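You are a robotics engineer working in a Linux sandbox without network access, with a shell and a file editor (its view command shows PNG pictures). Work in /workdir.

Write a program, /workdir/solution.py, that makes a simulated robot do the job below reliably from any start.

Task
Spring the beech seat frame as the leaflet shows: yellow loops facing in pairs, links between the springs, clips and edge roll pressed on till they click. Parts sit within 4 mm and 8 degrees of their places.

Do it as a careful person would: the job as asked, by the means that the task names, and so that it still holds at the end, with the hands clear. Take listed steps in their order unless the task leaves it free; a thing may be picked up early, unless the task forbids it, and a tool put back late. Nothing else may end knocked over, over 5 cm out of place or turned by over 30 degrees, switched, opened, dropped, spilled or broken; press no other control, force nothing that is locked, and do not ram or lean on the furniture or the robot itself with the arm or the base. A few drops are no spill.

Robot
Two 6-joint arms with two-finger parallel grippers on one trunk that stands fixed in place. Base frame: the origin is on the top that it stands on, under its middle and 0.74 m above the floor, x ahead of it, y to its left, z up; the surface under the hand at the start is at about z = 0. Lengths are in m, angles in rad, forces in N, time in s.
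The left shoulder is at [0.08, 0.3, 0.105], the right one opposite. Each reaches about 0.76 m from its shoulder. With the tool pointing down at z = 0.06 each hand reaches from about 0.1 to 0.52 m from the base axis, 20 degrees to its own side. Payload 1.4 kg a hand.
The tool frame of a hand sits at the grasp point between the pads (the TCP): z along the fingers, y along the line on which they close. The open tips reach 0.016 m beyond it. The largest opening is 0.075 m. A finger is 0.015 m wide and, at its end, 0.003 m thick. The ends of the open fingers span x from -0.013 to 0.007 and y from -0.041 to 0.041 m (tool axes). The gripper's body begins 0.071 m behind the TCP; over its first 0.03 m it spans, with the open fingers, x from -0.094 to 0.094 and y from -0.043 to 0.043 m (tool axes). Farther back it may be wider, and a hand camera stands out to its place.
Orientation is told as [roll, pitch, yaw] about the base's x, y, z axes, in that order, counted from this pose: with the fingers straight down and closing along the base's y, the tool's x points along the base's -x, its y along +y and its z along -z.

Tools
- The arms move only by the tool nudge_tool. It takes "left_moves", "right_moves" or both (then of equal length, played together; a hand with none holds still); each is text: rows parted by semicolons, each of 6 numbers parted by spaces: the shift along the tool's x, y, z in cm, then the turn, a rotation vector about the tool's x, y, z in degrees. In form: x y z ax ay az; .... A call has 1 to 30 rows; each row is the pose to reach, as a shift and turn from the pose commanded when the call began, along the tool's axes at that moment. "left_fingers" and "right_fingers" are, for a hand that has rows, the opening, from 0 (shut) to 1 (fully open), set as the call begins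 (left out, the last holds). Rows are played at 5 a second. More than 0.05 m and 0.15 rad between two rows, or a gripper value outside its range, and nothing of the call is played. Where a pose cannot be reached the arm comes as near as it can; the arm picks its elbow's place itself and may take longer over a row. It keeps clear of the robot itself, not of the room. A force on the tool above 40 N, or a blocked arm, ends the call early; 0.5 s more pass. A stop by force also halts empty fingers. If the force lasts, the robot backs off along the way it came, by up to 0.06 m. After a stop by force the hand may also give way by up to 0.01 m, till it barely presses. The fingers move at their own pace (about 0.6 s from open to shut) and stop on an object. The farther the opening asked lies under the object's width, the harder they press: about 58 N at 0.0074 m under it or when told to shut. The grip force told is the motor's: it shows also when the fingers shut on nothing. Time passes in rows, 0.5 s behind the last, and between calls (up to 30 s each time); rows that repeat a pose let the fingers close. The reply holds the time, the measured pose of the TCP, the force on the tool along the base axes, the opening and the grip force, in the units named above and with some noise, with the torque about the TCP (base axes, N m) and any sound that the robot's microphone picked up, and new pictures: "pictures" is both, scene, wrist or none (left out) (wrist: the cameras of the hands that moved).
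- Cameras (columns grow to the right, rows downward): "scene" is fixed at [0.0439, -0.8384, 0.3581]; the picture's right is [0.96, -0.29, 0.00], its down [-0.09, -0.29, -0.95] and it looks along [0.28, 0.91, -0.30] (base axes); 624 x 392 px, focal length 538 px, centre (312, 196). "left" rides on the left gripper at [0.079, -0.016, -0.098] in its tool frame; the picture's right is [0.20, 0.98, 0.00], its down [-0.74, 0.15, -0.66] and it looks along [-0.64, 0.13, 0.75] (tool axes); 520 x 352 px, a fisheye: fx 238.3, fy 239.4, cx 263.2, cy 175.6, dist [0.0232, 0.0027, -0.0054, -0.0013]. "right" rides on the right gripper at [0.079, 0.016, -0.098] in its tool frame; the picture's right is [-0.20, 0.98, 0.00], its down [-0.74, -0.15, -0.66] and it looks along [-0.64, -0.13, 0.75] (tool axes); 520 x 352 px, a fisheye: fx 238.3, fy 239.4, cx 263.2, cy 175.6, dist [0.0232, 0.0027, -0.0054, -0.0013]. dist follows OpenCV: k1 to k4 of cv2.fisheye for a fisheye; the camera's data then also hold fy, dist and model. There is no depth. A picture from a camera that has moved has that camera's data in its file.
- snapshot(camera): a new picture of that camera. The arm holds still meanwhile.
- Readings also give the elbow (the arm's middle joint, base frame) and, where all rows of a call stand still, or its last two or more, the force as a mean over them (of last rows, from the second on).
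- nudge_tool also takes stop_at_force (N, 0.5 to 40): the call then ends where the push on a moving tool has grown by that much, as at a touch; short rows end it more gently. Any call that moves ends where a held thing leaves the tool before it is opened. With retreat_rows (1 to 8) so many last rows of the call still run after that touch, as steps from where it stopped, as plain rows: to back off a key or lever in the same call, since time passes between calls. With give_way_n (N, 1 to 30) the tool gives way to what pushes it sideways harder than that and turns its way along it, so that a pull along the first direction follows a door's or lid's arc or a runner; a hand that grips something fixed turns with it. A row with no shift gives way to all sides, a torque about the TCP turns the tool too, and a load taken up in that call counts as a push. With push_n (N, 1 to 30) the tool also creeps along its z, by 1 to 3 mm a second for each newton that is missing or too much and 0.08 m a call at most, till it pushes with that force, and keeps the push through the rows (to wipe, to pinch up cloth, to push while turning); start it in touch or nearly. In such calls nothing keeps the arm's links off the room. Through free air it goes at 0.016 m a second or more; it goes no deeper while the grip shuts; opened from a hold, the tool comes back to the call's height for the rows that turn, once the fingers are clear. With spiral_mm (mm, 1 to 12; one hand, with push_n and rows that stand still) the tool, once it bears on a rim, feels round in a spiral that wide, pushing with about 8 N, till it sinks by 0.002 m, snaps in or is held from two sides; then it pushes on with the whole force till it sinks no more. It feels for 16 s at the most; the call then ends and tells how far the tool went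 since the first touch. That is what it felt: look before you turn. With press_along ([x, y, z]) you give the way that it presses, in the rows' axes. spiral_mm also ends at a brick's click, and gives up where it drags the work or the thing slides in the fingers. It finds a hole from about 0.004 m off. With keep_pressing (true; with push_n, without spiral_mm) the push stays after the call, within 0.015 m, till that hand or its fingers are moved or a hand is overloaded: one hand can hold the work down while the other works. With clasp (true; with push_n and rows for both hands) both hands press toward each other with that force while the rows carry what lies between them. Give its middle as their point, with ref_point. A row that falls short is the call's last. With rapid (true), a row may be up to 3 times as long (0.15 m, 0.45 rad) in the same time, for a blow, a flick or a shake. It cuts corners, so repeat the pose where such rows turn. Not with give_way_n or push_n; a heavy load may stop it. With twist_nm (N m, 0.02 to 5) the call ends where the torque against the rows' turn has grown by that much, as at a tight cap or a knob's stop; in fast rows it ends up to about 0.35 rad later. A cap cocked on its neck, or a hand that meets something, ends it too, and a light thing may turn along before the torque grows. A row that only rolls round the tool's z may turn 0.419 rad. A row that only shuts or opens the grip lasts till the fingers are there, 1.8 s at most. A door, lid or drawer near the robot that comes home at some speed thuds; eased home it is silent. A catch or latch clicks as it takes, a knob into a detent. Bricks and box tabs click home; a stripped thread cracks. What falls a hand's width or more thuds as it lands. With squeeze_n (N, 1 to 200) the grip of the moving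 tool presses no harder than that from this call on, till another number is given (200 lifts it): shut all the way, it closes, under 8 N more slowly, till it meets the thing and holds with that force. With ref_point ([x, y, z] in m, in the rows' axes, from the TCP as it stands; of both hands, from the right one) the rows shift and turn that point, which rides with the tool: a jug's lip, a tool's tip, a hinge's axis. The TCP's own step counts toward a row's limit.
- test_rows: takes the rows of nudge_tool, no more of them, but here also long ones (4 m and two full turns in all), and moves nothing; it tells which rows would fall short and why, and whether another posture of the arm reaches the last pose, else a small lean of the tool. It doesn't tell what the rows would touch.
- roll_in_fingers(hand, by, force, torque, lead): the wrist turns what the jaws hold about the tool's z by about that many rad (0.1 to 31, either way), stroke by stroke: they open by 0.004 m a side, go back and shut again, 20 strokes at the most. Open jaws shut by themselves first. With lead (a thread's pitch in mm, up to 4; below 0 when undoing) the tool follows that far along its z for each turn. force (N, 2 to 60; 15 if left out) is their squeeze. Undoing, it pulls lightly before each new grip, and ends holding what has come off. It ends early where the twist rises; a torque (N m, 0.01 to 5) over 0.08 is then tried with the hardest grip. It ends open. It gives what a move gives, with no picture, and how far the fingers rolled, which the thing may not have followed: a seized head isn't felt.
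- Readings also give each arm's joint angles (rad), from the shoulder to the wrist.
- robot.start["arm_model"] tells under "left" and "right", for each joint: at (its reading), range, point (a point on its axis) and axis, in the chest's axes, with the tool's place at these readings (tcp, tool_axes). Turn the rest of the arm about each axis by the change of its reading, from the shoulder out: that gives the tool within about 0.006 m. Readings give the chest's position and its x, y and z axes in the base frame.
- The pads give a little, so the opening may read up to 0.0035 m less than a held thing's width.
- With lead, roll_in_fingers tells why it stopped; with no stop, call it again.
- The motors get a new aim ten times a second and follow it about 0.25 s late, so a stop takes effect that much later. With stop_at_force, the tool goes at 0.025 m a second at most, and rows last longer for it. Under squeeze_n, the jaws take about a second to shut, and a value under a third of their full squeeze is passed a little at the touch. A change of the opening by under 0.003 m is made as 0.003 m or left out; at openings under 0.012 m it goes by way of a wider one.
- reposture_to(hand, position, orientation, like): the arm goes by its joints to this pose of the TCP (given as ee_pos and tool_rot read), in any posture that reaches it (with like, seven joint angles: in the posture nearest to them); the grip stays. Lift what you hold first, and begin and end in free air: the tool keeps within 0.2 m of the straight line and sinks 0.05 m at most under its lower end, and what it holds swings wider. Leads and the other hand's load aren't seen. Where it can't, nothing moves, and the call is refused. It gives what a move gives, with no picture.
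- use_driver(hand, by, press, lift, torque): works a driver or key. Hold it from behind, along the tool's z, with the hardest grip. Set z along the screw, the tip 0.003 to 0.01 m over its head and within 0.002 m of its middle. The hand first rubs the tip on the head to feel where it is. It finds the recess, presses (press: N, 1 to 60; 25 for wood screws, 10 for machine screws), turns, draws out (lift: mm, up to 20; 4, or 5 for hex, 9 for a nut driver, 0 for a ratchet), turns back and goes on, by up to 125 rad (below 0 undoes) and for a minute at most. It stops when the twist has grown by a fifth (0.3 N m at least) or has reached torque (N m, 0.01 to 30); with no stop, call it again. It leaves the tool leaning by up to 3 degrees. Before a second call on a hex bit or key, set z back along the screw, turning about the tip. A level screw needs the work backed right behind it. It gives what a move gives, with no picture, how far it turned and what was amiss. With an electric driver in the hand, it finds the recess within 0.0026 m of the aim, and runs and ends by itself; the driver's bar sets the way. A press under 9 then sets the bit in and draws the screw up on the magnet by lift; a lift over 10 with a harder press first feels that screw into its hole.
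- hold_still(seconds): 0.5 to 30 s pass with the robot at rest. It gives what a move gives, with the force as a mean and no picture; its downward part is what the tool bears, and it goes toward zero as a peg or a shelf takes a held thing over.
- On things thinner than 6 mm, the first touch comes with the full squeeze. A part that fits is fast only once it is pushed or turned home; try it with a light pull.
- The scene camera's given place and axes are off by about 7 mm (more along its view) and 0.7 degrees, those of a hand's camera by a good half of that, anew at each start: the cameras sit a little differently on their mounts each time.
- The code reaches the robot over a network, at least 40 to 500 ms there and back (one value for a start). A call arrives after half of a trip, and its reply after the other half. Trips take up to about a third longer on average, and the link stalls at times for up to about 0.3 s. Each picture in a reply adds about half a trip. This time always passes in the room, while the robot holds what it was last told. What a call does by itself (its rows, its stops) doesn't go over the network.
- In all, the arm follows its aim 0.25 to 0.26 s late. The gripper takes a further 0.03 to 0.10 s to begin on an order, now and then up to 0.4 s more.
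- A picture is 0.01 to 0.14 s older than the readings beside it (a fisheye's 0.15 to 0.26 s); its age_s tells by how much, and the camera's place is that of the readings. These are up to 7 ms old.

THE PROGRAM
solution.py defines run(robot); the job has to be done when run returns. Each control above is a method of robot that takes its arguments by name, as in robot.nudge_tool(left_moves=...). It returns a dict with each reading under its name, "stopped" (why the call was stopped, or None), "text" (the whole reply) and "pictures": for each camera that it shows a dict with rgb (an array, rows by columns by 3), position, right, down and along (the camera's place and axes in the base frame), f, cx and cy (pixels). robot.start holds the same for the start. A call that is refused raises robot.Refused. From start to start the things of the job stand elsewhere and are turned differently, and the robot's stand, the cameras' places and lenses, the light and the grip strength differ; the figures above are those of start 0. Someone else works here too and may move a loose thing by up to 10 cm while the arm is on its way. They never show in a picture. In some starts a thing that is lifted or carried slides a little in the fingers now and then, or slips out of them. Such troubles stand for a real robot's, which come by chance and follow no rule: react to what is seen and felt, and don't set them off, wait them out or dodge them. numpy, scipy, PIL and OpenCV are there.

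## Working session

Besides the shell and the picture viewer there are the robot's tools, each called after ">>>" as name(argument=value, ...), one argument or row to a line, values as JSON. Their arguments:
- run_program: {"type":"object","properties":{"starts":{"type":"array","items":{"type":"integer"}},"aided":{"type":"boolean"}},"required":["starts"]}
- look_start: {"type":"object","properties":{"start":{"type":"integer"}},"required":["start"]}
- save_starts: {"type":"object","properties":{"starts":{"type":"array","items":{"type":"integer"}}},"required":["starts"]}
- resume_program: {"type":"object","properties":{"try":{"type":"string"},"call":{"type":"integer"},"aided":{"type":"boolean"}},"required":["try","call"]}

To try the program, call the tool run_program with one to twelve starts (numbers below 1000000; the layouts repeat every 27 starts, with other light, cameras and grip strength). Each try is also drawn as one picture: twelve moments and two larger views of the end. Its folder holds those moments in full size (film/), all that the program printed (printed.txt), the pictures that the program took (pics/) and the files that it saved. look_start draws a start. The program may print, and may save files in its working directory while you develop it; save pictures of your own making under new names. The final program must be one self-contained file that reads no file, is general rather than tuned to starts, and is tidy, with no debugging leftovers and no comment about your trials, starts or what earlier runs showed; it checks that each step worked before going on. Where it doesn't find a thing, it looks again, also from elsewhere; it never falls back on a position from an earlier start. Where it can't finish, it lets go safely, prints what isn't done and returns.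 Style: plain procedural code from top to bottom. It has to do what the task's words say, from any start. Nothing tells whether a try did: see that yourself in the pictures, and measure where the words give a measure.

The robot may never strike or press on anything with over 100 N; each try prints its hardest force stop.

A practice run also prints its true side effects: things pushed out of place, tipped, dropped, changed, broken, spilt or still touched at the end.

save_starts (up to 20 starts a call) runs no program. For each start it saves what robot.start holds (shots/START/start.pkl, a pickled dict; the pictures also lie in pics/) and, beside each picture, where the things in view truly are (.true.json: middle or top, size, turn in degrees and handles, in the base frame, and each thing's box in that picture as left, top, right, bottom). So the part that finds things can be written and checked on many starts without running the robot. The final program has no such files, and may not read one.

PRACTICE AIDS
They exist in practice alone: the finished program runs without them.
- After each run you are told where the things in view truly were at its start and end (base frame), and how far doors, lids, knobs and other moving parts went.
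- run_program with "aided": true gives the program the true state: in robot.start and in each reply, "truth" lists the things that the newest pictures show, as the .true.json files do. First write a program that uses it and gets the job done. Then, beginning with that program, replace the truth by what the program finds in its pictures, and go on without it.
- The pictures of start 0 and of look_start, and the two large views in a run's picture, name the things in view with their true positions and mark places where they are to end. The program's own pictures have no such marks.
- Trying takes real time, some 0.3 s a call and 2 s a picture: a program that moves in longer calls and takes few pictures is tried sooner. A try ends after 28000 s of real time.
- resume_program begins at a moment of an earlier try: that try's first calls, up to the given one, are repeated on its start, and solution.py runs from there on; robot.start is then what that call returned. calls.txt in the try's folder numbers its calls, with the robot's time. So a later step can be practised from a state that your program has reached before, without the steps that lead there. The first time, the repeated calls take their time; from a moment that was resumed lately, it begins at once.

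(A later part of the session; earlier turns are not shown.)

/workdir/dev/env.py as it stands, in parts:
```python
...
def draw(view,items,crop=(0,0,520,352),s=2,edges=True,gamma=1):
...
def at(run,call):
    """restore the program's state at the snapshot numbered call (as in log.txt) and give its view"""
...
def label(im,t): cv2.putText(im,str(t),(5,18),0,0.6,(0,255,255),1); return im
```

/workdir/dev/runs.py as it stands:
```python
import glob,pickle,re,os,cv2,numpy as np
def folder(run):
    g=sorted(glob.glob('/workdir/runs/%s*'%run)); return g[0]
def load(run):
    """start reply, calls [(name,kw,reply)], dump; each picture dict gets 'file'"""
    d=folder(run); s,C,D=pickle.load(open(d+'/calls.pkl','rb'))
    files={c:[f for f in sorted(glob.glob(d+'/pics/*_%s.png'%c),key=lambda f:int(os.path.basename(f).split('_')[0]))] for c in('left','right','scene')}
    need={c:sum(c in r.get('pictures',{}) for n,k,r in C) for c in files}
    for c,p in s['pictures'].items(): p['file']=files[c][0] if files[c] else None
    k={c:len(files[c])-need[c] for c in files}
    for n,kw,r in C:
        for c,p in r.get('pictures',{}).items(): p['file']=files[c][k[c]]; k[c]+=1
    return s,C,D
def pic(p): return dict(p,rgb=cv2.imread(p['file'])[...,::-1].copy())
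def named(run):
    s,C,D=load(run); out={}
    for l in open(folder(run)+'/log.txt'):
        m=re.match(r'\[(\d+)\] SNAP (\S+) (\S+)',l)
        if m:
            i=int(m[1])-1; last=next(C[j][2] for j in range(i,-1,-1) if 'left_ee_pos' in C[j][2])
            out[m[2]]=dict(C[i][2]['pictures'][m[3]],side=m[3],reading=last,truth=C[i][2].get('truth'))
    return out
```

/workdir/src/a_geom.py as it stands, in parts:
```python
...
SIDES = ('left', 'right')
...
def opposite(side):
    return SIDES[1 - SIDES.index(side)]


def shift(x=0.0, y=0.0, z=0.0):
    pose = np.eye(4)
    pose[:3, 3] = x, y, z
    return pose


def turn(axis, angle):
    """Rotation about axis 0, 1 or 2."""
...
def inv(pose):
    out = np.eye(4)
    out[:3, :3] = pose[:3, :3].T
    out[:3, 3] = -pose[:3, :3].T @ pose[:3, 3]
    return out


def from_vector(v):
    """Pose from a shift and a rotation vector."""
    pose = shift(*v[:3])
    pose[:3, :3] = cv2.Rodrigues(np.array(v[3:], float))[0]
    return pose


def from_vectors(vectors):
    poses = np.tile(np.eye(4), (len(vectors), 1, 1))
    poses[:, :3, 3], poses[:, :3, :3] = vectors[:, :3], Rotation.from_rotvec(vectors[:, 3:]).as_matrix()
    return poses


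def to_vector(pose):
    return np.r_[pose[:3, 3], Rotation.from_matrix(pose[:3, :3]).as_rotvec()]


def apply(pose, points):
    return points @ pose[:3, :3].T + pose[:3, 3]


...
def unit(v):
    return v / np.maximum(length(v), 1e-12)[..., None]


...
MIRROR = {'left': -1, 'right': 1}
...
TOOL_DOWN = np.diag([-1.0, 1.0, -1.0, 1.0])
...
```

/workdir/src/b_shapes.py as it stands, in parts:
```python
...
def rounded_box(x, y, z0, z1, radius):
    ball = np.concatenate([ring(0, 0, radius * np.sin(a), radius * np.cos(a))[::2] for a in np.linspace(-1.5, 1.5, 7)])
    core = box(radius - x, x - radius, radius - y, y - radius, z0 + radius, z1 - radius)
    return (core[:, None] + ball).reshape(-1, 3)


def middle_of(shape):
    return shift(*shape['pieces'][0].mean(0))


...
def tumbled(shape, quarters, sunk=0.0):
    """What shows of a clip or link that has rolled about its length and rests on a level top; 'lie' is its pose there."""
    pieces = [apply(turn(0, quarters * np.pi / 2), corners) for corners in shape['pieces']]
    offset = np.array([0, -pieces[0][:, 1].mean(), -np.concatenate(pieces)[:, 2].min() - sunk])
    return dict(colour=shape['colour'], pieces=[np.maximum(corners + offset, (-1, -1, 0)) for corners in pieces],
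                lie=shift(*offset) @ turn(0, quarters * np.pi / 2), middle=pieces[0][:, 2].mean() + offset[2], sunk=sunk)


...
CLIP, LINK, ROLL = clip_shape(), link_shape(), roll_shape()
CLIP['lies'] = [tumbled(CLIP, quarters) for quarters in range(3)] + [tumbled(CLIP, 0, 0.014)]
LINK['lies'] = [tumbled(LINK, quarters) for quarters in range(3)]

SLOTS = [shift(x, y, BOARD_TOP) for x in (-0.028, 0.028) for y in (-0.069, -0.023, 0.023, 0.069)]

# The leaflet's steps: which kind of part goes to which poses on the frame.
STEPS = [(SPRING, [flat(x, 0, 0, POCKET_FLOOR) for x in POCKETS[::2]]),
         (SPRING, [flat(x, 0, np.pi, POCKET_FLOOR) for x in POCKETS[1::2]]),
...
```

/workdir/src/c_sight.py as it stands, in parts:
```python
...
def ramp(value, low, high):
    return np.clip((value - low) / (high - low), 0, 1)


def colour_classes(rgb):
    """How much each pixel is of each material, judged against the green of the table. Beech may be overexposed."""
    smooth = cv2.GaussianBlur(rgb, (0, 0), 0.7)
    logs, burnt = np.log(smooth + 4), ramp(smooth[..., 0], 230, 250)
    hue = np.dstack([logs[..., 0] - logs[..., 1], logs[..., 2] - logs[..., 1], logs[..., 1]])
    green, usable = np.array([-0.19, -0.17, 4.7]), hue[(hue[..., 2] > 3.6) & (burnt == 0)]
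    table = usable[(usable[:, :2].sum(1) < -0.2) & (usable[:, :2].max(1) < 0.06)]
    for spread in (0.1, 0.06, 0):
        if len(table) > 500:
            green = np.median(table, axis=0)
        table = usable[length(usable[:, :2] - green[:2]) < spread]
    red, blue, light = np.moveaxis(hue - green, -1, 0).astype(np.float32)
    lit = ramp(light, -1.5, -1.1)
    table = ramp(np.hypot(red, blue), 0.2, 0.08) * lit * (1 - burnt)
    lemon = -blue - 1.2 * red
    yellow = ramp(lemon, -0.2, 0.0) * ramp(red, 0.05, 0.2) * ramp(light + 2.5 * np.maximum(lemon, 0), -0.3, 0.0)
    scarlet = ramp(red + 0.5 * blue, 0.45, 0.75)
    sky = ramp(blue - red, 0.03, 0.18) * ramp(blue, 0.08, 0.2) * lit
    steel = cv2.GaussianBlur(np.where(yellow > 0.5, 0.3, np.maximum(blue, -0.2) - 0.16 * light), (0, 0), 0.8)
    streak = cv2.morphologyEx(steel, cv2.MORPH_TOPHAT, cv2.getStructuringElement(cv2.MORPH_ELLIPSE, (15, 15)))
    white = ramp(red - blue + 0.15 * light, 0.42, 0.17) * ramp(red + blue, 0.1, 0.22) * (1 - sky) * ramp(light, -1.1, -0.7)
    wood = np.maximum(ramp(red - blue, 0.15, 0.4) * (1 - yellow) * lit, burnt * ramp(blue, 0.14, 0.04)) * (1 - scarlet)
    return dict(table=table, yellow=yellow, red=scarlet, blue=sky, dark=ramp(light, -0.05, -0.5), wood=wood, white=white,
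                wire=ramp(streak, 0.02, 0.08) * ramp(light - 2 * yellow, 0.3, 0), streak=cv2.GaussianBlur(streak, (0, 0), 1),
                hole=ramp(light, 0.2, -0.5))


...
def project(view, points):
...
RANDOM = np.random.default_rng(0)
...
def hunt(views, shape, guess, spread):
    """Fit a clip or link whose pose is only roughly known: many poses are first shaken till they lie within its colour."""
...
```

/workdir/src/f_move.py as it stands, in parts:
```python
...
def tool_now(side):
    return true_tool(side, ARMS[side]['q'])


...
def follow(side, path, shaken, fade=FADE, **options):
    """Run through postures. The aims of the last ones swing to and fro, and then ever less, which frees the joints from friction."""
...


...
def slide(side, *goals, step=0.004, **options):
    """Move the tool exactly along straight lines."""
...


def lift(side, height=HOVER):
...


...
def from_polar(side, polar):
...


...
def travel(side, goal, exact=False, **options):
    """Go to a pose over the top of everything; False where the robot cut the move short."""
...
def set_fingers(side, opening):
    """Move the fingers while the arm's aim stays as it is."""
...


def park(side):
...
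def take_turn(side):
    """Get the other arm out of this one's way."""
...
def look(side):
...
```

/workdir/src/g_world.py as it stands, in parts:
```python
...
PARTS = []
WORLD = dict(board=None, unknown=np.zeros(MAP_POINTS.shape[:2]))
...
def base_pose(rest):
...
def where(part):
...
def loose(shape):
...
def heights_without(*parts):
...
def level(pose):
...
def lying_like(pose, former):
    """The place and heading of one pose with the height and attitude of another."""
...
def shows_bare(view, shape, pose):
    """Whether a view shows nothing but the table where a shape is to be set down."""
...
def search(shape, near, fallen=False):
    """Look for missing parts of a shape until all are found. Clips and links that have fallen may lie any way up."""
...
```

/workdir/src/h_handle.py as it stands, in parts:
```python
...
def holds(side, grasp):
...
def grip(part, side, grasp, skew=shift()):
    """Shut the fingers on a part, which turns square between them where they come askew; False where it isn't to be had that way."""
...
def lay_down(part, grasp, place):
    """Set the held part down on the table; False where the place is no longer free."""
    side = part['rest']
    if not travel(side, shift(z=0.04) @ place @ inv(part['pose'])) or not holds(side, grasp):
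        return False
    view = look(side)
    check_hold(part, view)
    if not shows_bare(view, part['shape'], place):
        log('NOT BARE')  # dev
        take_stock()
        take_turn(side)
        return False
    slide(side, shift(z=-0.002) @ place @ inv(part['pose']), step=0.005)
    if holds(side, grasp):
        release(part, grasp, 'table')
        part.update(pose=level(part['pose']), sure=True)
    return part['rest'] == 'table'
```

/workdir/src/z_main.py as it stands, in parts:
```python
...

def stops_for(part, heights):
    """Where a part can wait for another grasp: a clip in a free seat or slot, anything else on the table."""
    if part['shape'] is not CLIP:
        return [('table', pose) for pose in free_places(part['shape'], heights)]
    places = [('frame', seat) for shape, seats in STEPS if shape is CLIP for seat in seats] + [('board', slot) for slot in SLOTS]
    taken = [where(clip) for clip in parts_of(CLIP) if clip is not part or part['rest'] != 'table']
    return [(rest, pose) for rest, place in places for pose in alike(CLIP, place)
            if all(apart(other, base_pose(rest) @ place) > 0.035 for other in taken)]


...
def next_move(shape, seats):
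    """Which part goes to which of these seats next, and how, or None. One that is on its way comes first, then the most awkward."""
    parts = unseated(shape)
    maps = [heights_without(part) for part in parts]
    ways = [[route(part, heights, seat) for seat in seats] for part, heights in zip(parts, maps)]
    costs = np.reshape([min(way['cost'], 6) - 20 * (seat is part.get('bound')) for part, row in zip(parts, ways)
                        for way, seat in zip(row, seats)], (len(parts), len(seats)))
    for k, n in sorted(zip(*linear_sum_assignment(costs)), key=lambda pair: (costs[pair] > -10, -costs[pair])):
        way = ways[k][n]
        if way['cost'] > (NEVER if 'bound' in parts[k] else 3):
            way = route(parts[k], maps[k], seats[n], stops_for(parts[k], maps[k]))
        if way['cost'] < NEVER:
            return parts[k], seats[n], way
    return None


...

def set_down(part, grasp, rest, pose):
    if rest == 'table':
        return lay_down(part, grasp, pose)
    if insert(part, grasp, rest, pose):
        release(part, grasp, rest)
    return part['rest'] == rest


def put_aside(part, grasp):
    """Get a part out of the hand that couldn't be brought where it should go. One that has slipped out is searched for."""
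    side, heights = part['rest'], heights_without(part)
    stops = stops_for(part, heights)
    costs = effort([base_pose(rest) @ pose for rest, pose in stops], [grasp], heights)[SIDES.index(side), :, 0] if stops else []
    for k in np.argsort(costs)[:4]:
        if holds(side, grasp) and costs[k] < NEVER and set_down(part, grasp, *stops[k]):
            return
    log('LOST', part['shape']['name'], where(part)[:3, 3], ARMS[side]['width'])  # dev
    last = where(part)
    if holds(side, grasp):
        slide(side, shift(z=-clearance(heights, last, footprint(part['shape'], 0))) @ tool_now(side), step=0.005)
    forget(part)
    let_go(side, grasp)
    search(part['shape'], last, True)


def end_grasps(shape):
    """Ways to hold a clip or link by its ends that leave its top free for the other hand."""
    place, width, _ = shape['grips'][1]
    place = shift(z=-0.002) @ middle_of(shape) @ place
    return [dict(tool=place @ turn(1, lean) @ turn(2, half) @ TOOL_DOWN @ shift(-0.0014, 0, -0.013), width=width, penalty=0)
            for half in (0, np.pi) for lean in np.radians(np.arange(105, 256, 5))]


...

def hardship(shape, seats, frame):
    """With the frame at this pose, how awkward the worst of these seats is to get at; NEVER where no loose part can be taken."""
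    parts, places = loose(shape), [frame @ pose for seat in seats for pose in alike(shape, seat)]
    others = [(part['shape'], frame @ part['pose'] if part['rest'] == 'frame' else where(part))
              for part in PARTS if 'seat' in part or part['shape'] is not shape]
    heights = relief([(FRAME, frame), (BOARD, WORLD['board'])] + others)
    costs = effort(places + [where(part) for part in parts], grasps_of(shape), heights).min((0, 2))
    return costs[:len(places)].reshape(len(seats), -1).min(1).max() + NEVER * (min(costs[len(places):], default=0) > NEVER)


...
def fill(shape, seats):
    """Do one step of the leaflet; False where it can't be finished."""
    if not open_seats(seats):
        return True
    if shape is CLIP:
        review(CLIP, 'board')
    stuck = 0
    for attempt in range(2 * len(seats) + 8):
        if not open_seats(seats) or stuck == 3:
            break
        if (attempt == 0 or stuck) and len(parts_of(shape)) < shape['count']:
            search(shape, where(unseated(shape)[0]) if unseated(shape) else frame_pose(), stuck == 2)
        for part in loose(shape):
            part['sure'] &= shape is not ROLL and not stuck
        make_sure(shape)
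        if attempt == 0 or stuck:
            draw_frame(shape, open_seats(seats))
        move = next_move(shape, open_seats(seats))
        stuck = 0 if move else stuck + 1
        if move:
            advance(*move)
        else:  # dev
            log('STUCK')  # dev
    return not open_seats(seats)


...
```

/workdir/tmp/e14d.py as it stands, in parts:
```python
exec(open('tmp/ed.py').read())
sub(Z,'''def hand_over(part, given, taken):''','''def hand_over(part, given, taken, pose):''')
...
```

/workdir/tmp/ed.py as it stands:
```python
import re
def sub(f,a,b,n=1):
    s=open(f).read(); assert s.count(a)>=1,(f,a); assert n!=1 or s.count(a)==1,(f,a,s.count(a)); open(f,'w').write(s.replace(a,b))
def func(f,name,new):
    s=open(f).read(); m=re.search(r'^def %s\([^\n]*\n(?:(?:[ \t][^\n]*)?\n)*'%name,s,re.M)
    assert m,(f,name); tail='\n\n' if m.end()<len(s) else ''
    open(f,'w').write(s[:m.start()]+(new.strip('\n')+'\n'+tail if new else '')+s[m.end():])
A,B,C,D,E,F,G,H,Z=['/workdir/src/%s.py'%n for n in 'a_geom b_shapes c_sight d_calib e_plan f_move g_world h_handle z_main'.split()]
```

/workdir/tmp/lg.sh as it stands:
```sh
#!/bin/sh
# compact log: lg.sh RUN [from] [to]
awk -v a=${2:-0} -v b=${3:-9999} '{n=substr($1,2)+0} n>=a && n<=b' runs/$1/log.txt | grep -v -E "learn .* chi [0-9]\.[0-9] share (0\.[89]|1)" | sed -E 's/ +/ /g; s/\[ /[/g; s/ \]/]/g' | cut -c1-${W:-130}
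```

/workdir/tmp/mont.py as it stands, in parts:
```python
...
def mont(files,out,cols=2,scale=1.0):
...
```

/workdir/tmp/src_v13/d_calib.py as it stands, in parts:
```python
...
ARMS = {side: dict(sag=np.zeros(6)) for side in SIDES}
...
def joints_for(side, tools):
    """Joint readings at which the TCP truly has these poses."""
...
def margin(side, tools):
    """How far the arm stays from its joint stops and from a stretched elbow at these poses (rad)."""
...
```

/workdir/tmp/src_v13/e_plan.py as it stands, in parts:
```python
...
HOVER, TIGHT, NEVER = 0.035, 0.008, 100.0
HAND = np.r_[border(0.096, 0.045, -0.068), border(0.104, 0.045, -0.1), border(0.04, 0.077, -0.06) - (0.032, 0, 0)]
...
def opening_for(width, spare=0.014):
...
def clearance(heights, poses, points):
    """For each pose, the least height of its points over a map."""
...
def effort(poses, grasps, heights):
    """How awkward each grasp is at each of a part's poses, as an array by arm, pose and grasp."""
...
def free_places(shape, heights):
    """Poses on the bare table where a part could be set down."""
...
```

```bash
cd /workdir && for s in 0 3; do echo "-- $s"; W=190 sh tmp/lg.sh 051_start$s 44 | grep -v -E "swing|RSS|track board|learn|held \("; done
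```

```text
-- 0
[47] SEARCH clip [0.2378 -0.1105] True
[55] FALLEN clip 0.93 0.9 [0.2302 -0.1153 0.0079] [0. 1. 0.] -1.46 0.86 [0.2298 -0.1154 0.0088] [0.03 1. -0.04]
[55] UPRIGHT clip right cost 0.4 [0. 0.] 105 0 [0. 1. 0.]
[57] track clip 1.0 69 2
[59] GRIP clip right off [0.3 -0.8 0.1 -1.5 -3.3 -0.8] width 0.0308
[60] MERIT 2 [1.1 0.3 0. 0.3 1.1 1.1 0.3 0. 0.3 1.1] [1. 1. 1. 0.96 0.93 0.66 0.72 0.81 0.92 0.95]
[60] MEETING [0.22 -0.01 0.19 0.99 -0.95 -2.67] [0.63 -0.51 -0.58] [-0.08 0.9 -0.43]
[66] SEEN 0.53 [-5.8 -1.4 -1.3 29.3 -34.1 23.6]
[68] SEEN 0.54 [3.2 0.3 2.5 10.9 -13.3 -28.5]
[69] OFF [0.5 0.6 0.3 -1.8 1.3 -1.9]
[70] TAKEN 0.0147 0.0308
[78] IN HAND 0.32 [0.7 1. 0.1 22.5 -9.7 60.2]
[82] ALIGN depth -29.9 [-1.4 0.9 43.9 10.8 1.2 -4.3] [0. 0.]
[84] ALIGN depth -0.5 [-0.4 0.3 14.5 -8.2 1.1 -3.] [0. 0.]
[86] ALIGN depth 6.0 [-0.7 1.1 8. 1.2 4.7 6.8] [0.3 -0.1]
[89] RESULT [('frame', [0.227, 0.02, 0.038], np.float64(1.0))]
[95] relocate 0.81 44 [-0.1 -0. -0.1 -0.1 -0.4 -1.5]
[97] GRIP clip right off [0.5 0.7 -0.1 -1.8 -0.3 5.] width 0.0308
[98] TUMBLE clip right 5.3 [0.5345 -0.357 0.02] [0. -0.6958 0.7182]
[103] SEARCH clip [0.5345 -0.357] True
[111] FALLEN clip 0.94 0.92 [0.5234 -0.3524 0.0079] [0. 1. 0.] -2.21 0.91 [0.524 -0.3534 0.006] [-0.01 1. 0.]
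[111] UPRIGHT clip left cost 101.3 [0. 0.] 105 0 [0. 1. 0.]
[111] UPRIGHT clip left cost 101.2 [0. 0.] 105 0 [0. 1. 0.]
[111] UPRIGHT clip left cost 101.2 [0. 0.] 105 0 [0. 1. 0.]
[111] RESULT [('frame', [0.227, 0.02, 0.038], np.float64(1.0)), ('table', [0.523, -0.352, 0.008], np.float64(0.0))]
-- 3
[47] SEARCH clip [0.3341 -0.4229] True
[55] FALLEN clip 0.9 0.87 [0.3291 -0.4215 0.0079] [0. 1. 0.] -1.01 0.87 [0.3292 -0.4218 0.008] [-0.05 1. -0.01]
[55] UPRIGHT clip right cost 0.4 [0. 0.] 105 0 [0. 1. 0.]
[57] track clip 0.99 72 1
[59] GRIP clip right off [0. 0. 0.3 -0.9 -0.8 2.9] width 0.0308
[60] MERIT 2 [1.1 0.3 0. 0.4 1.5 1.1 0.3 0. 0.4 1.5] [1. 0.98 0.98 0.95 0.89 0.7 0.74 0.85 0.86 0.93]
[60] MEETING [0.22 -0. 0.25 0.94 -0.93 -2.62] [0.63 -0.49 -0.6] [-0.15 0.88 -0.45]
[66] SEEN 0.62 [3.5 3.2 0.2 21.5 -5.6 0.9]
[68] SEEN 0.56 [-1.2 -0. -0.1 -3.4 -9.4 23.1]
[69] OFF [0.3 -0.5 0.2 2.1 -2. -1.]
[70] TAKEN 0.0151 0.0308
[78] IN HAND 0.9 [-0.1 0.2 -0.6 -0.1 9.1 1.5]
[82] ALIGN depth -32.9 [-1.2 1.5 46.9 3.4 -4.5 -0.5] [0. 0.]
[84] ALIGN depth 8.8 [0.2 -0.2 5.2 1.9 1.8 -5.1] [0. 0.]
[87] RESULT [('frame', [0.237, 0.119, 0.032], np.float64(1.0))]
[93] relocate 0.91 52 [0.1 0.1 -0.1 0.2 -0.7 0.8]
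[95] GRIP clip right off [0.3 -0.4 -0.1 -1. 2.4 7.] width 0.0311
[96] TUMBLE clip right 4.0 [0.353 -0.4173 0.02] [0. -0.7031 0.7111]
[101] SEARCH clip [0.353 -0.4173] True
[110] FALLEN clip 0.93 0.9 [0.349 -0.4127 0.0079] [0. 1. 0.] -0.83 0.9 [0.3484 -0.4133 0.0088] [-0. 1. 0.02]
[110] UPRIGHT clip right cost 0.3 [0. 0.] 105 0 [0. 1. 0.]
[112] track clip 0.96 71 0
[114] GRIP clip right off [0.3 -0. 0.9 -3.5 2.5 1.5] width 0.0308
[115] MERIT 2 [1.1 0.3 0. 0.4 1.5 1.1 0.3 0. 0.4 1.5] [1. 1. 0.97 0.96 0.92 0.63 0.75 0.84 0.91 0.98]
[115] MEETING [0.23 -0.01 0.23 1.02 -0.93 -2.6] [0.67 -0.49 -0.56] [-0.13 0.88 -0.46]
[121] SEEN 0.49 [-2.2 5.1 -2.3 24.2 -24.5 0.9]
[123] SEEN 0.4 [-0.3 -1. 0. 11.1 -14.2 -9.6]
[133] LOST clip [0.3521 -0.4115 0.047] 0.0308
[136] SEARCH clip [0.3521 -0.4115] True
[144] FALLEN clip 0.93 0.89 [0.3512 -0.4102 0.0079] [0. 1. 0.] -0.85 0.89 [0.3506 -0.4106 0.0085] [-0.01 1. 0.01]
[144] UPRIGHT clip right cost 0.4 [0. 0.] 110 0 [0. 1. 0.]
[146] track clip 0.99 74 1
[148] GRIP clip right off [-0. -0.1 1.5 -4.5 2.1 0.8] width 0.0308
[149] MERIT 1 [1.1 0.3 0. 0.4 1.5 1.1 0.3 0. 0.4 1.5] [1. 1. 0.96 0.94 0.9 0.68 0.74 0.77 0.83 0.92]
[149] MEETING [0.22 0.02 0.24 1.07 -0.87 -2.54] [0.58 -0.5 -0.64] [-0.24 0.89 -0.39]
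[155] SEEN 0.56 [1.8 3.7 3.1 -3.2 -14.4 6.7]
[157] SEEN 0.55 [-0.9 -0. -0.8 5. 4.8 19.2]
[158] OFF [0.4 0.6 0.4 -1.6 1. -5.7]
[159] TAKEN 0.0149 0.0308
[167] IN HAND 0.95 [0.2 0.3 -1.3 8.1 29.2 28.4]
[171] ALIGN depth -32.2 [-0.1 -1. 46.2 -2.1 2.1 -6.] [0. 0.]
[173] ALIGN depth 9.0 [-0.7 0.1 5. 3.6 2.4 -3.5] [0. 0.]
[176] RESULT [('frame', [0.237, 0.12, 0.032], np.float64(1.0)), ('frame', [0.457, 0.117, 0.034], np.float64(1.0))]
```

```bash
cd /workdir && cat > tmp/h3.py <<'EOF'
exec(open('/workdir/dev/env.py').read())
log=lambda *a:None
ims=[]
for a in sys.argv[1:]:
    run,cs=a.split(':')
    for c in cs.split(','):
        v=at(run,int(c)); part=next(p for p in PARTS if p['rest'] in SIDES)
        sc,X=hunt([v],part['shape'],where(part),(0.008,0.1))
        u,w=project(v,X[:3,3]).astype(int); u=int(np.clip(u,80,440)); w=int(np.clip(w,70,282))
        ims.append(label(draw(v,[(part['shape'],X)],crop=(u-80,w-70,u+80,w+70),s=2),'%s:%s %.2f'%(run[-2:],c,sc)))
mont(ims,'tmp/m.png',4,1)
EOF
python3 tmp/h3.py 051_start0:66,68,78,82 051_start3:66,68,78,121,123,155,157,167
```

```text
(no output)
```

View /workdir/tmp/m.png

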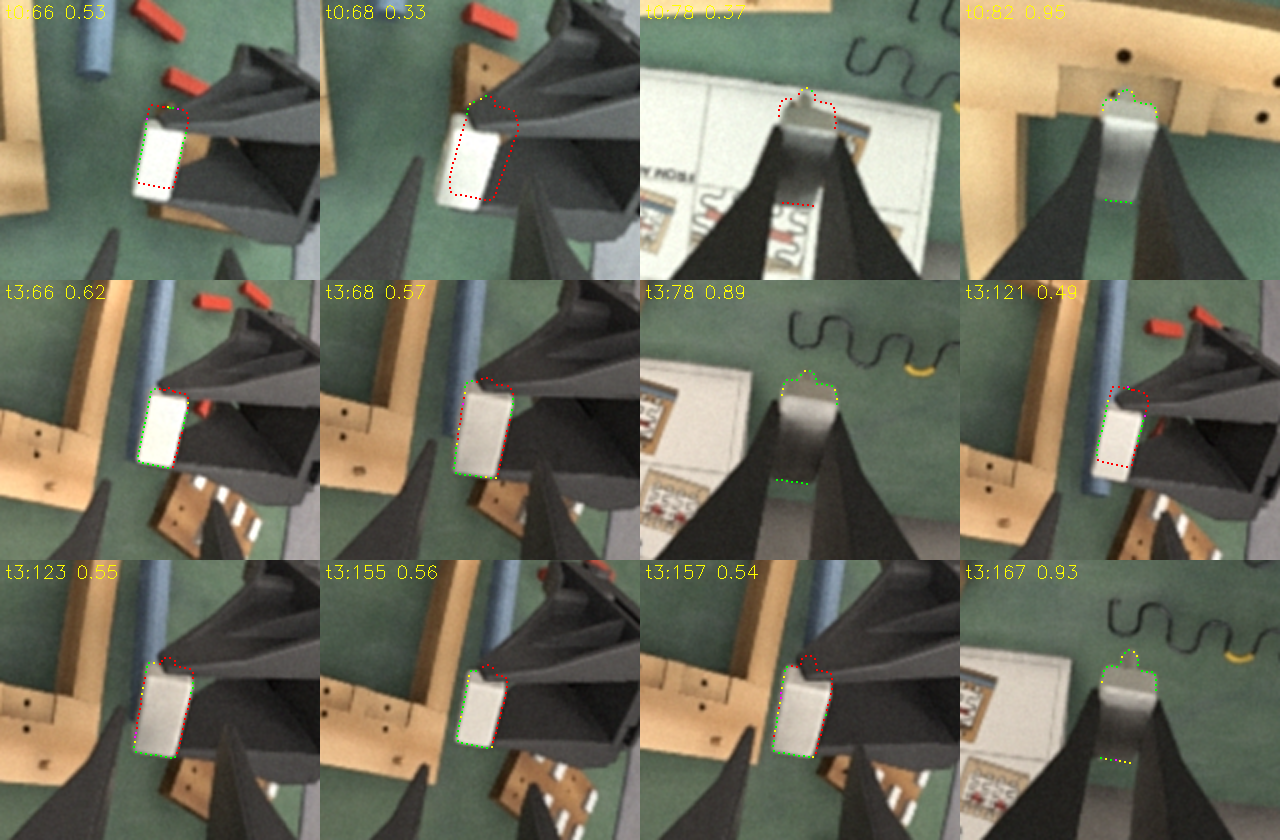

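```bash
cd /workdir && cat > tmp/e14e.py <<'EOF'
exec(open('tmp/ed.py').read())
s=open(Z).read(); i=s.index('def end_grasps'); j=s.index('def hardship'); open(Z,'w').write(s[:i]+s[j:])
# move stops_for, set_down and put_aside to the handling section
s=open(Z).read()
def cut(name):
    global s
    m=re.search(r'^def %s\([^\n]*\n(?:(?:[ \t][^\n]*)?\n)*'%name,s,re.M); t=m.group(0); s=s[:m.start()]+s[m.end():]; return t.strip('\n')
moved=[cut(n) for n in ('stops_for','set_down','put_aside')]
open(Z,'w').write(s)
open(H,'a').write(''.join('\n\n'+t+'\n' for t in moved))
open('/workdir/src/i_right.py','w').write('''

# ---------------------------------------------------------------- righting a clip or link that has tumbled

ROUND = np.radians(np.arange(5, 360, 10))
STAND_OFF = shift(z=-0.07)


def end_grasps(shape):
    """Ways to hold a clip or link by its ends, from all round. Those from above it get a penalty: they leave the other hand no room."""
    place, width, _ = shape['grips'][1]
    place = shift(z=-0.002) @ middle_of(shape) @ place
    return [dict(tool=place @ turn(1, lean) @ turn(2, half) @ TOOL_DOWN @ shift(-0.0014, 0, -0.013), width=width, penalty=0)
            for half in (0, np.pi) for lean in ROUND]


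def top_grasps(shape):
    """Ways to take a clip or link from between the other hand's fingers."""
    top, width = shift(z=shape['pieces'][0][:, 2].max() + 0.003), shape['grips'][0][1]
    return [dict(tool=top @ turn(2, half) @ turn(1, lean) @ TOOL_DOWN @ shift(0.0035, 0, -0.0053), width=width, penalty=9 * lean ** 2)
            for half in (0, np.pi) for lean in np.radians(np.arange(-20, 21, 10))]


def meeting(part, grasp):
    """How well, from 0 to 1, the other hand can take the held part with this grasp and see it from above, and at which pose."""
    giver, taker, heights = part['rest'], opposite(part['rest']), np.maximum(heights_without(part), WORLD['unknown'])
    best = shift(0.28, 0, 0.28)[None]
    for spread in ((0.04, 2), (0.02, 0.3), (0.015, 0.12)):
        poses = np.resize(best, (9000, 4, 4)) @ from_vectors(np.repeat(spread, 3) * RANDOM.normal(size=(9000, 6)))
        merits = [np.ones(len(poses)), -(poses @ grasp['tool'] @ ARMS[taker]['mount'])[:, 2, 2] / 0.7]
        for side, tools in ((giver, poses @ inv(part['pose'])), (taker, poses @ grasp['tool'])):
            spare = np.minimum(margin(side, tools), margin(side, tools @ STAND_OFF))
            merits += [spare / 0.3, 2 * MIRROR[side] * tools[:, 1, 2], clearance(heights, tools, HAND) / 0.1]
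        merits = np.min(merits, axis=0)
        best = poses[np.argsort(-merits)[:30]]
    return merits.max(), best[0]


def turn_to(side, goal, **options):
    """Go to a pose by the joints, high up in free air."""
    return follow(side, list(np.linspace(ARMS[side]['q'], joints_for(side, goal), 9)[1:]), 0, **options)


def take_over(part, grasp):
    """Close in on a part that the other hand holds out, and shut the fingers on it; False where that fails."""
    side, pose = opposite(part['rest']), where(part)
    if not turn_to(side, pose @ grasp['tool'] @ STAND_OFF):
        return False
    for gap, spread in ((0.025, (0.008, 0.05)), (0, (0.003, 0.05))):
        before = pose  # dev
        score, pose = hunt([look(side)], part['shape']['top'], pose, spread)
        log('SEEN', round(score, 2), (to_vector(inv(before) @ pose) * 1e3).round(1))  # dev
        if score < 0.4 or not slide(side, pose @ grasp['tool'] @ shift(z=-gap), step=0.005):
            return False
    log('OFF', (to_vector(inv(tool_now(side)) @ pose @ grasp['tool']) * 1e3).round(1))  # dev
    set_fingers(side, 0)
    log('TAKEN', ARMS[side]['width'], ARMS[opposite(side)]['width'])  # dev
    return holds(side, grasp)


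def hand_over(part, given, tops, costs):
    """Pass the held part to the other hand, which has these grasps to choose from; the grasp with which it is then held."""
    giver, taker, meetings = part['rest'], opposite(part['rest']), [meeting(part, grasp) for grasp in tops]
    best = np.argmin(costs - [10 * merit for merit, _ in meetings])
    log('MEETING', best, round(meetings[best][0], 2), to_vector(meetings[best][1]).round(2))  # dev
    raised = {side: from_polar(side, (0, 0.28, 0.22, 0, -0.35, 0)) for side in SIDES}
    travel(giver, raised[giver])
    travel(taker, raised[taker], opening=opening_for(tops[best]['width']))
    if turn_to(giver, meetings[best][1] @ inv(part['pose'])) and holds(giver, given) and take_over(part, tops[best]):
        part.update(rest=taker, pose=inv(tops[best]['tool']), gripped=inv(tops[best]['tool']))
    free, grasps = opposite(part['rest']), {giver: given, taker: tops[best]}
    set_fingers(free, opening_for(grasps[free]['width']))
    slide(free, tool_now(free) @ STAND_OFF, step=0.01, fade=(0,))
    for side in (free, part['rest']):
        turn_to(side, raised[side], fade=(0,))
        ARMS[side]['adrift'] = True
    park(free)
    return grasps[part['rest']]


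def set_upright(part):
    """Take a part by its ends, pass it to the other hand, and set it down the right way up; False where it can't be taken.

    One that can't be passed on from where it lies is laid on a better place first.
    """
    shape, pose, heights = part['shape'], where(part), heights_without(part)
    tilt = unit(np.cross(pose[2, :3], (1, 0, 0))) * np.arcsin(pose[2, 0])
    skew = middle_of(shape) @ from_vector((0, 0, 0, *tilt)) @ inv(middle_of(shape))
    lie = inv(level(pose @ skew)) @ pose @ skew
    places = free_places(shape, heights) @ shift(z=-apply(lie, np.concatenate(shape['pieces']))[:, 2].min()) @ lie
    ends, tops = end_grasps(shape), top_grasps(shape)
    onward = effort([base_pose(rest) @ stop for rest, stop in stops_for(part, heights)], tops, heights).min(1)[::-1]
    costs = effort([pose @ skew, *places], ends, heights) + [6 * (1 + (lie @ grasp['tool'])[2, 2]) for grasp in ends]
    costs[:, 0] += RANDOM.uniform(0, 0.5, (2, len(ends)))
    passing = costs + onward.min(1)[:, None, None] + [NEVER * (grasp['tool'][2, 2] < 0.2) for grasp in ends]
    total = np.concatenate([passing[:, :1], 3 + costs[:, :1] + costs[:, 1:] + passing[:, 1:].min((0, 2))[:, None]], axis=1)
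    arm, place, k = np.unravel_index(np.argmin(total), total.shape)
    side, grasp = SIDES[arm], ends[k]
    log('UPRIGHT', shape['name'], side, 'cost %.1f' % total.min(), 'relay' * bool(place), onward.min(1).round(1), 5 + 10 * (k % 36), k // 36, lie[2, :3].round(2))  # dev
    if total.min() > NEVER:
        return False
    take_turn(side)
    if grip(part, side, grasp, skew):
        lift(side)
        if place == 0 and holds(side, grasp):
            grasp = hand_over(part, grasp, tops, onward[arm])
        if not (part['rest'] == side and holds(side, grasp) and lay_down(part, grasp, places[total[arm, 1:, k].argmin()])):
            put_aside(part, grasp)
    return True
''')
I='/workdir/src/i_right.py'
sub(I,'''"""Ways to hold a clip or link by its ends, from all round. Those from above it get a penalty: they leave the other hand no room."""''','''"""Ways to hold a clip or link by its ends, from all round."""''')
sub(I,"ROUND = np.radians(np.arange(5, 360, 10))\n","")
sub(I,"for lean in ROUND]","for lean in np.radians(np.arange(5, 360, 10))]")
sub(H,"shows_bare(view, part['shape'], place)","shows_bare(view, part['shape'], level(place))")
sub(H,"part.update(pose=level(part['pose']), sure=True)","part.update(pose=lying_like(part['pose'], place), sure=True)")
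sub(C,"                hole=ramp(light, 0.2, -0.5))","                hole=ramp(light, 0.2, -0.5), bright=white * ramp(light, 0, 0.25))")
sub(B,'''LINK['lies'] = [tumbled(LINK, quarters) for quarters in range(3)]
''','''LINK['lies'] = [tumbled(LINK, quarters) for quarters in range(3)]

# What the other hand sees of them while they are held by their ends.
CLIP['top'] = dict(colour='bright', pieces=[rounded_box(0.016, 0.008, 0.007, 0.012, 0.0018)])
LINK['top'] = dict(colour='red', pieces=[rounded_box(0.032, 0.009, 0.012, 0.019, 0.002)])
''')
sub(Z,"20 * (seat is part.get('bound')) for part, row in zip(parts, ways)\n                        for way, seat in zip(row, seats)]",
      "20 * (seat is part.get('bound') or part['fallen'])\n                        for part, row in zip(parts, ways) for way, seat in zip(row, seats)]")
sub(Z,'''        if attempt == 0 or stuck:
            draw_frame''','''        if any(set_upright(part) for part in loose(shape) if part['pose'][2, 2] < (0.95 if stuck else 0.6)):
            continue
        if attempt == 0 or stuck:
            draw_frame''')
EOF
python3 tmp/e14e.py; sed -i "s/sc,X=hunt(\[v\],part\['shape'\],where(part),(0.008,0.1))/sc,X=hunt([v],part['shape']['top'],where(part),(0.008,0.05)); print(c,round(sc,2),to_vector(inv(where(part))@X)*1e3)/; s/\[(part\['shape'\],X)\]/[(part['shape']['top'],X)]/" tmp/h3.py; sed -i "s/^A,B,C,D,E,F,G,H,Z=.*/A,B,C,D,E,F,G,H,I,Z=['\/workdir\/src\/%s.py'%n for n in 'a_geom b_shapes c_sight d_calib e_plan f_move g_world h_handle i_right z_main'.split()]/" tmp/ed.py; python3 tmp/h3.py 051_start0:66,68 051_start3:66,68,121,123,155,157
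```

```text
66 0.9 [ 0.92 -1.19 -1.55 12.88  5.71  6.9 ]
68 0.87 [ 4.7   0.69 -4.9   7.11 -5.47 -7.21]
66 0.93 [ 2.56  2.75  1.56  4.21 -0.62 -1.06]
68 0.82 [ 2.15  3.06  0.19  1.16 -6.54  6.37]
121 0.92 [  2.91   4.13   2.31   1.48 -12.17  -2.16]
123 0.88 [  2.94   3.52   0.23   4.87 -15.29   4.33]
155 0.87 [ 3.43  3.7   2.12 -1.25 -1.47  3.02]
157 0.87 [  2.94   3.81   0.97 -11.49  -9.66   9.47]
```

View /workdir/tmp/m.png

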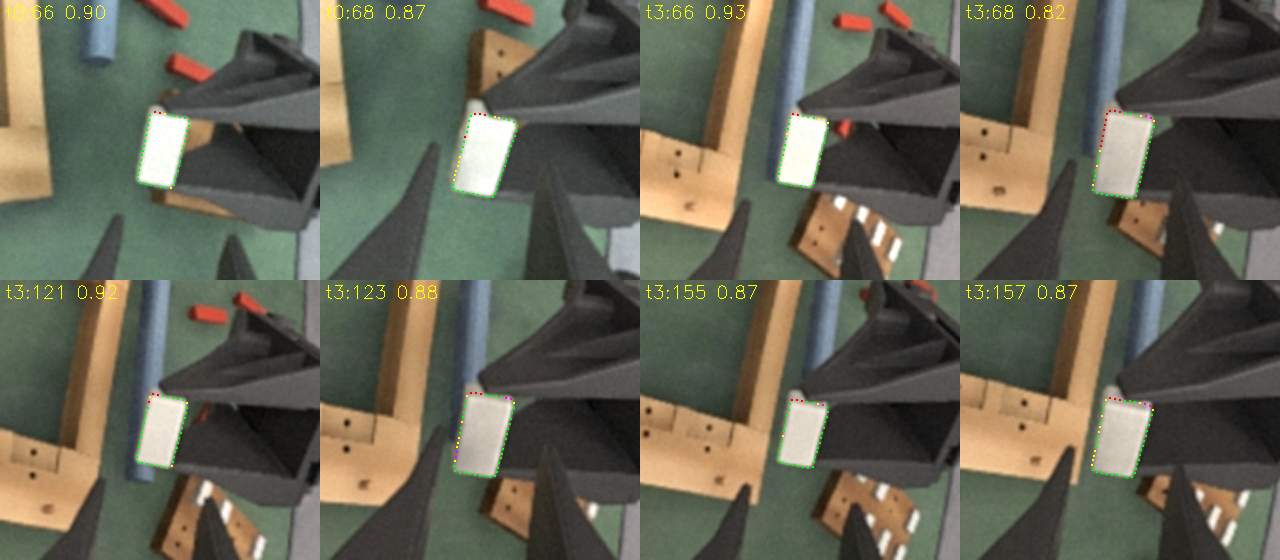

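```bash
cd /workdir && ls && wc -l src/*.py && cat build.sh && cat final.sh && cat dev/tumble.py
```

```text
__pycache__
build.sh
dev
final.sh
pics
runs
shots
solution.py
src
start0
tmp
  134 src/a_geom.py
  157 src/b_shapes.py
  264 src/c_sight.py
   78 src/d_calib.py
  100 src/e_plan.py
  197 src/f_move.py
  401 src/g_world.py
  211 src/h_handle.py
  108 src/i_right.py
  194 src/z_main.py
 1844 total
#!/bin/sh
# dev build; arguments are extra dev snippets put before the recorder
cd /workdir; cat src/*.py "$@" dev/rec.py > solution.py; python3 -m py_compile solution.py
#!/bin/sh
# final build: no dev lines
cd /workdir; cat src/*.py | grep -v '# dev$' > ${1:-solution.py}; python3 -m py_compile ${1:-solution.py}

def run(robot):
    SESSION['robot'] = robot
    note(robot.start)
    for side in SIDES:
        find_mount(side, robot.start['pictures'][side])
        anchor(side)
    get_bearings()
    rng = np.random.default_rng(int(abs(BELIEF['mean'][-3]) * 1e7))
    review(CLIP, 'board')
    for shape in TUMBLE:
        if shape is LINK: make_sure(LINK)
        cands = [p for p in parts_of(shape) if not p['fallen'] and p['rest'] != 'frame']
        part = cands[rng.integers(len(cands))]; heights = heights_without(part)
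        G = [g for g in part['grasps'] if g['width'] > 0.03]
        c = effort([where(part)], G, heights)[:, 0]
        a, k = np.unravel_index(c.argmin(), c.shape); side, g = SIDES[a], G[k]
        take_turn(side)
        if c.min() > NEVER or not grip(part, side, g): log('TUMBLE no grip'); continue
        lift(side)
        P = free_places(LINK, heights); P = P[P[:, 0, 3] > 0.22]
        low = 0.02 if shape is CLIP else 0.012
        P = [x @ shift(z=low) @ turn(0, s * t) for x in P for s in (-1, 1) for t in (rng.uniform(0.6, 1.3),)]
        c = effort(P, [g], heights)[a, :, 0] + rng.uniform(0, 3, len(P)) + [8 * apart(x, where(part)) + 3 * x[2, 2] for x in P]
        x = P[c.argmin()]
        log('TUMBLE', shape['name'], side, round(c.min(), 1), x[:3, 3], x[2, :3])
        travel(side, shift(z=0.03) @ x @ inv(part['pose'])); slide(side, x @ inv(part['pose']))
        forget(part); let_go(side, g)
        search(shape, x, True)
        for _ in range(3):
            for p in [p for p in loose(shape) if p['pose'][2, 2] < 0.6]:
                set_upright(p)
            make_sure(shape)
        log('RESULT', [(p['rest'], where(p)[:3, 3].round(3).tolist(), round(where(p)[2, 2], 1)) for p in parts_of(shape) if p['fallen']])
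    for side in SIDES:
        park(side)
TUMBLE = (CLIP, CLIP)
```

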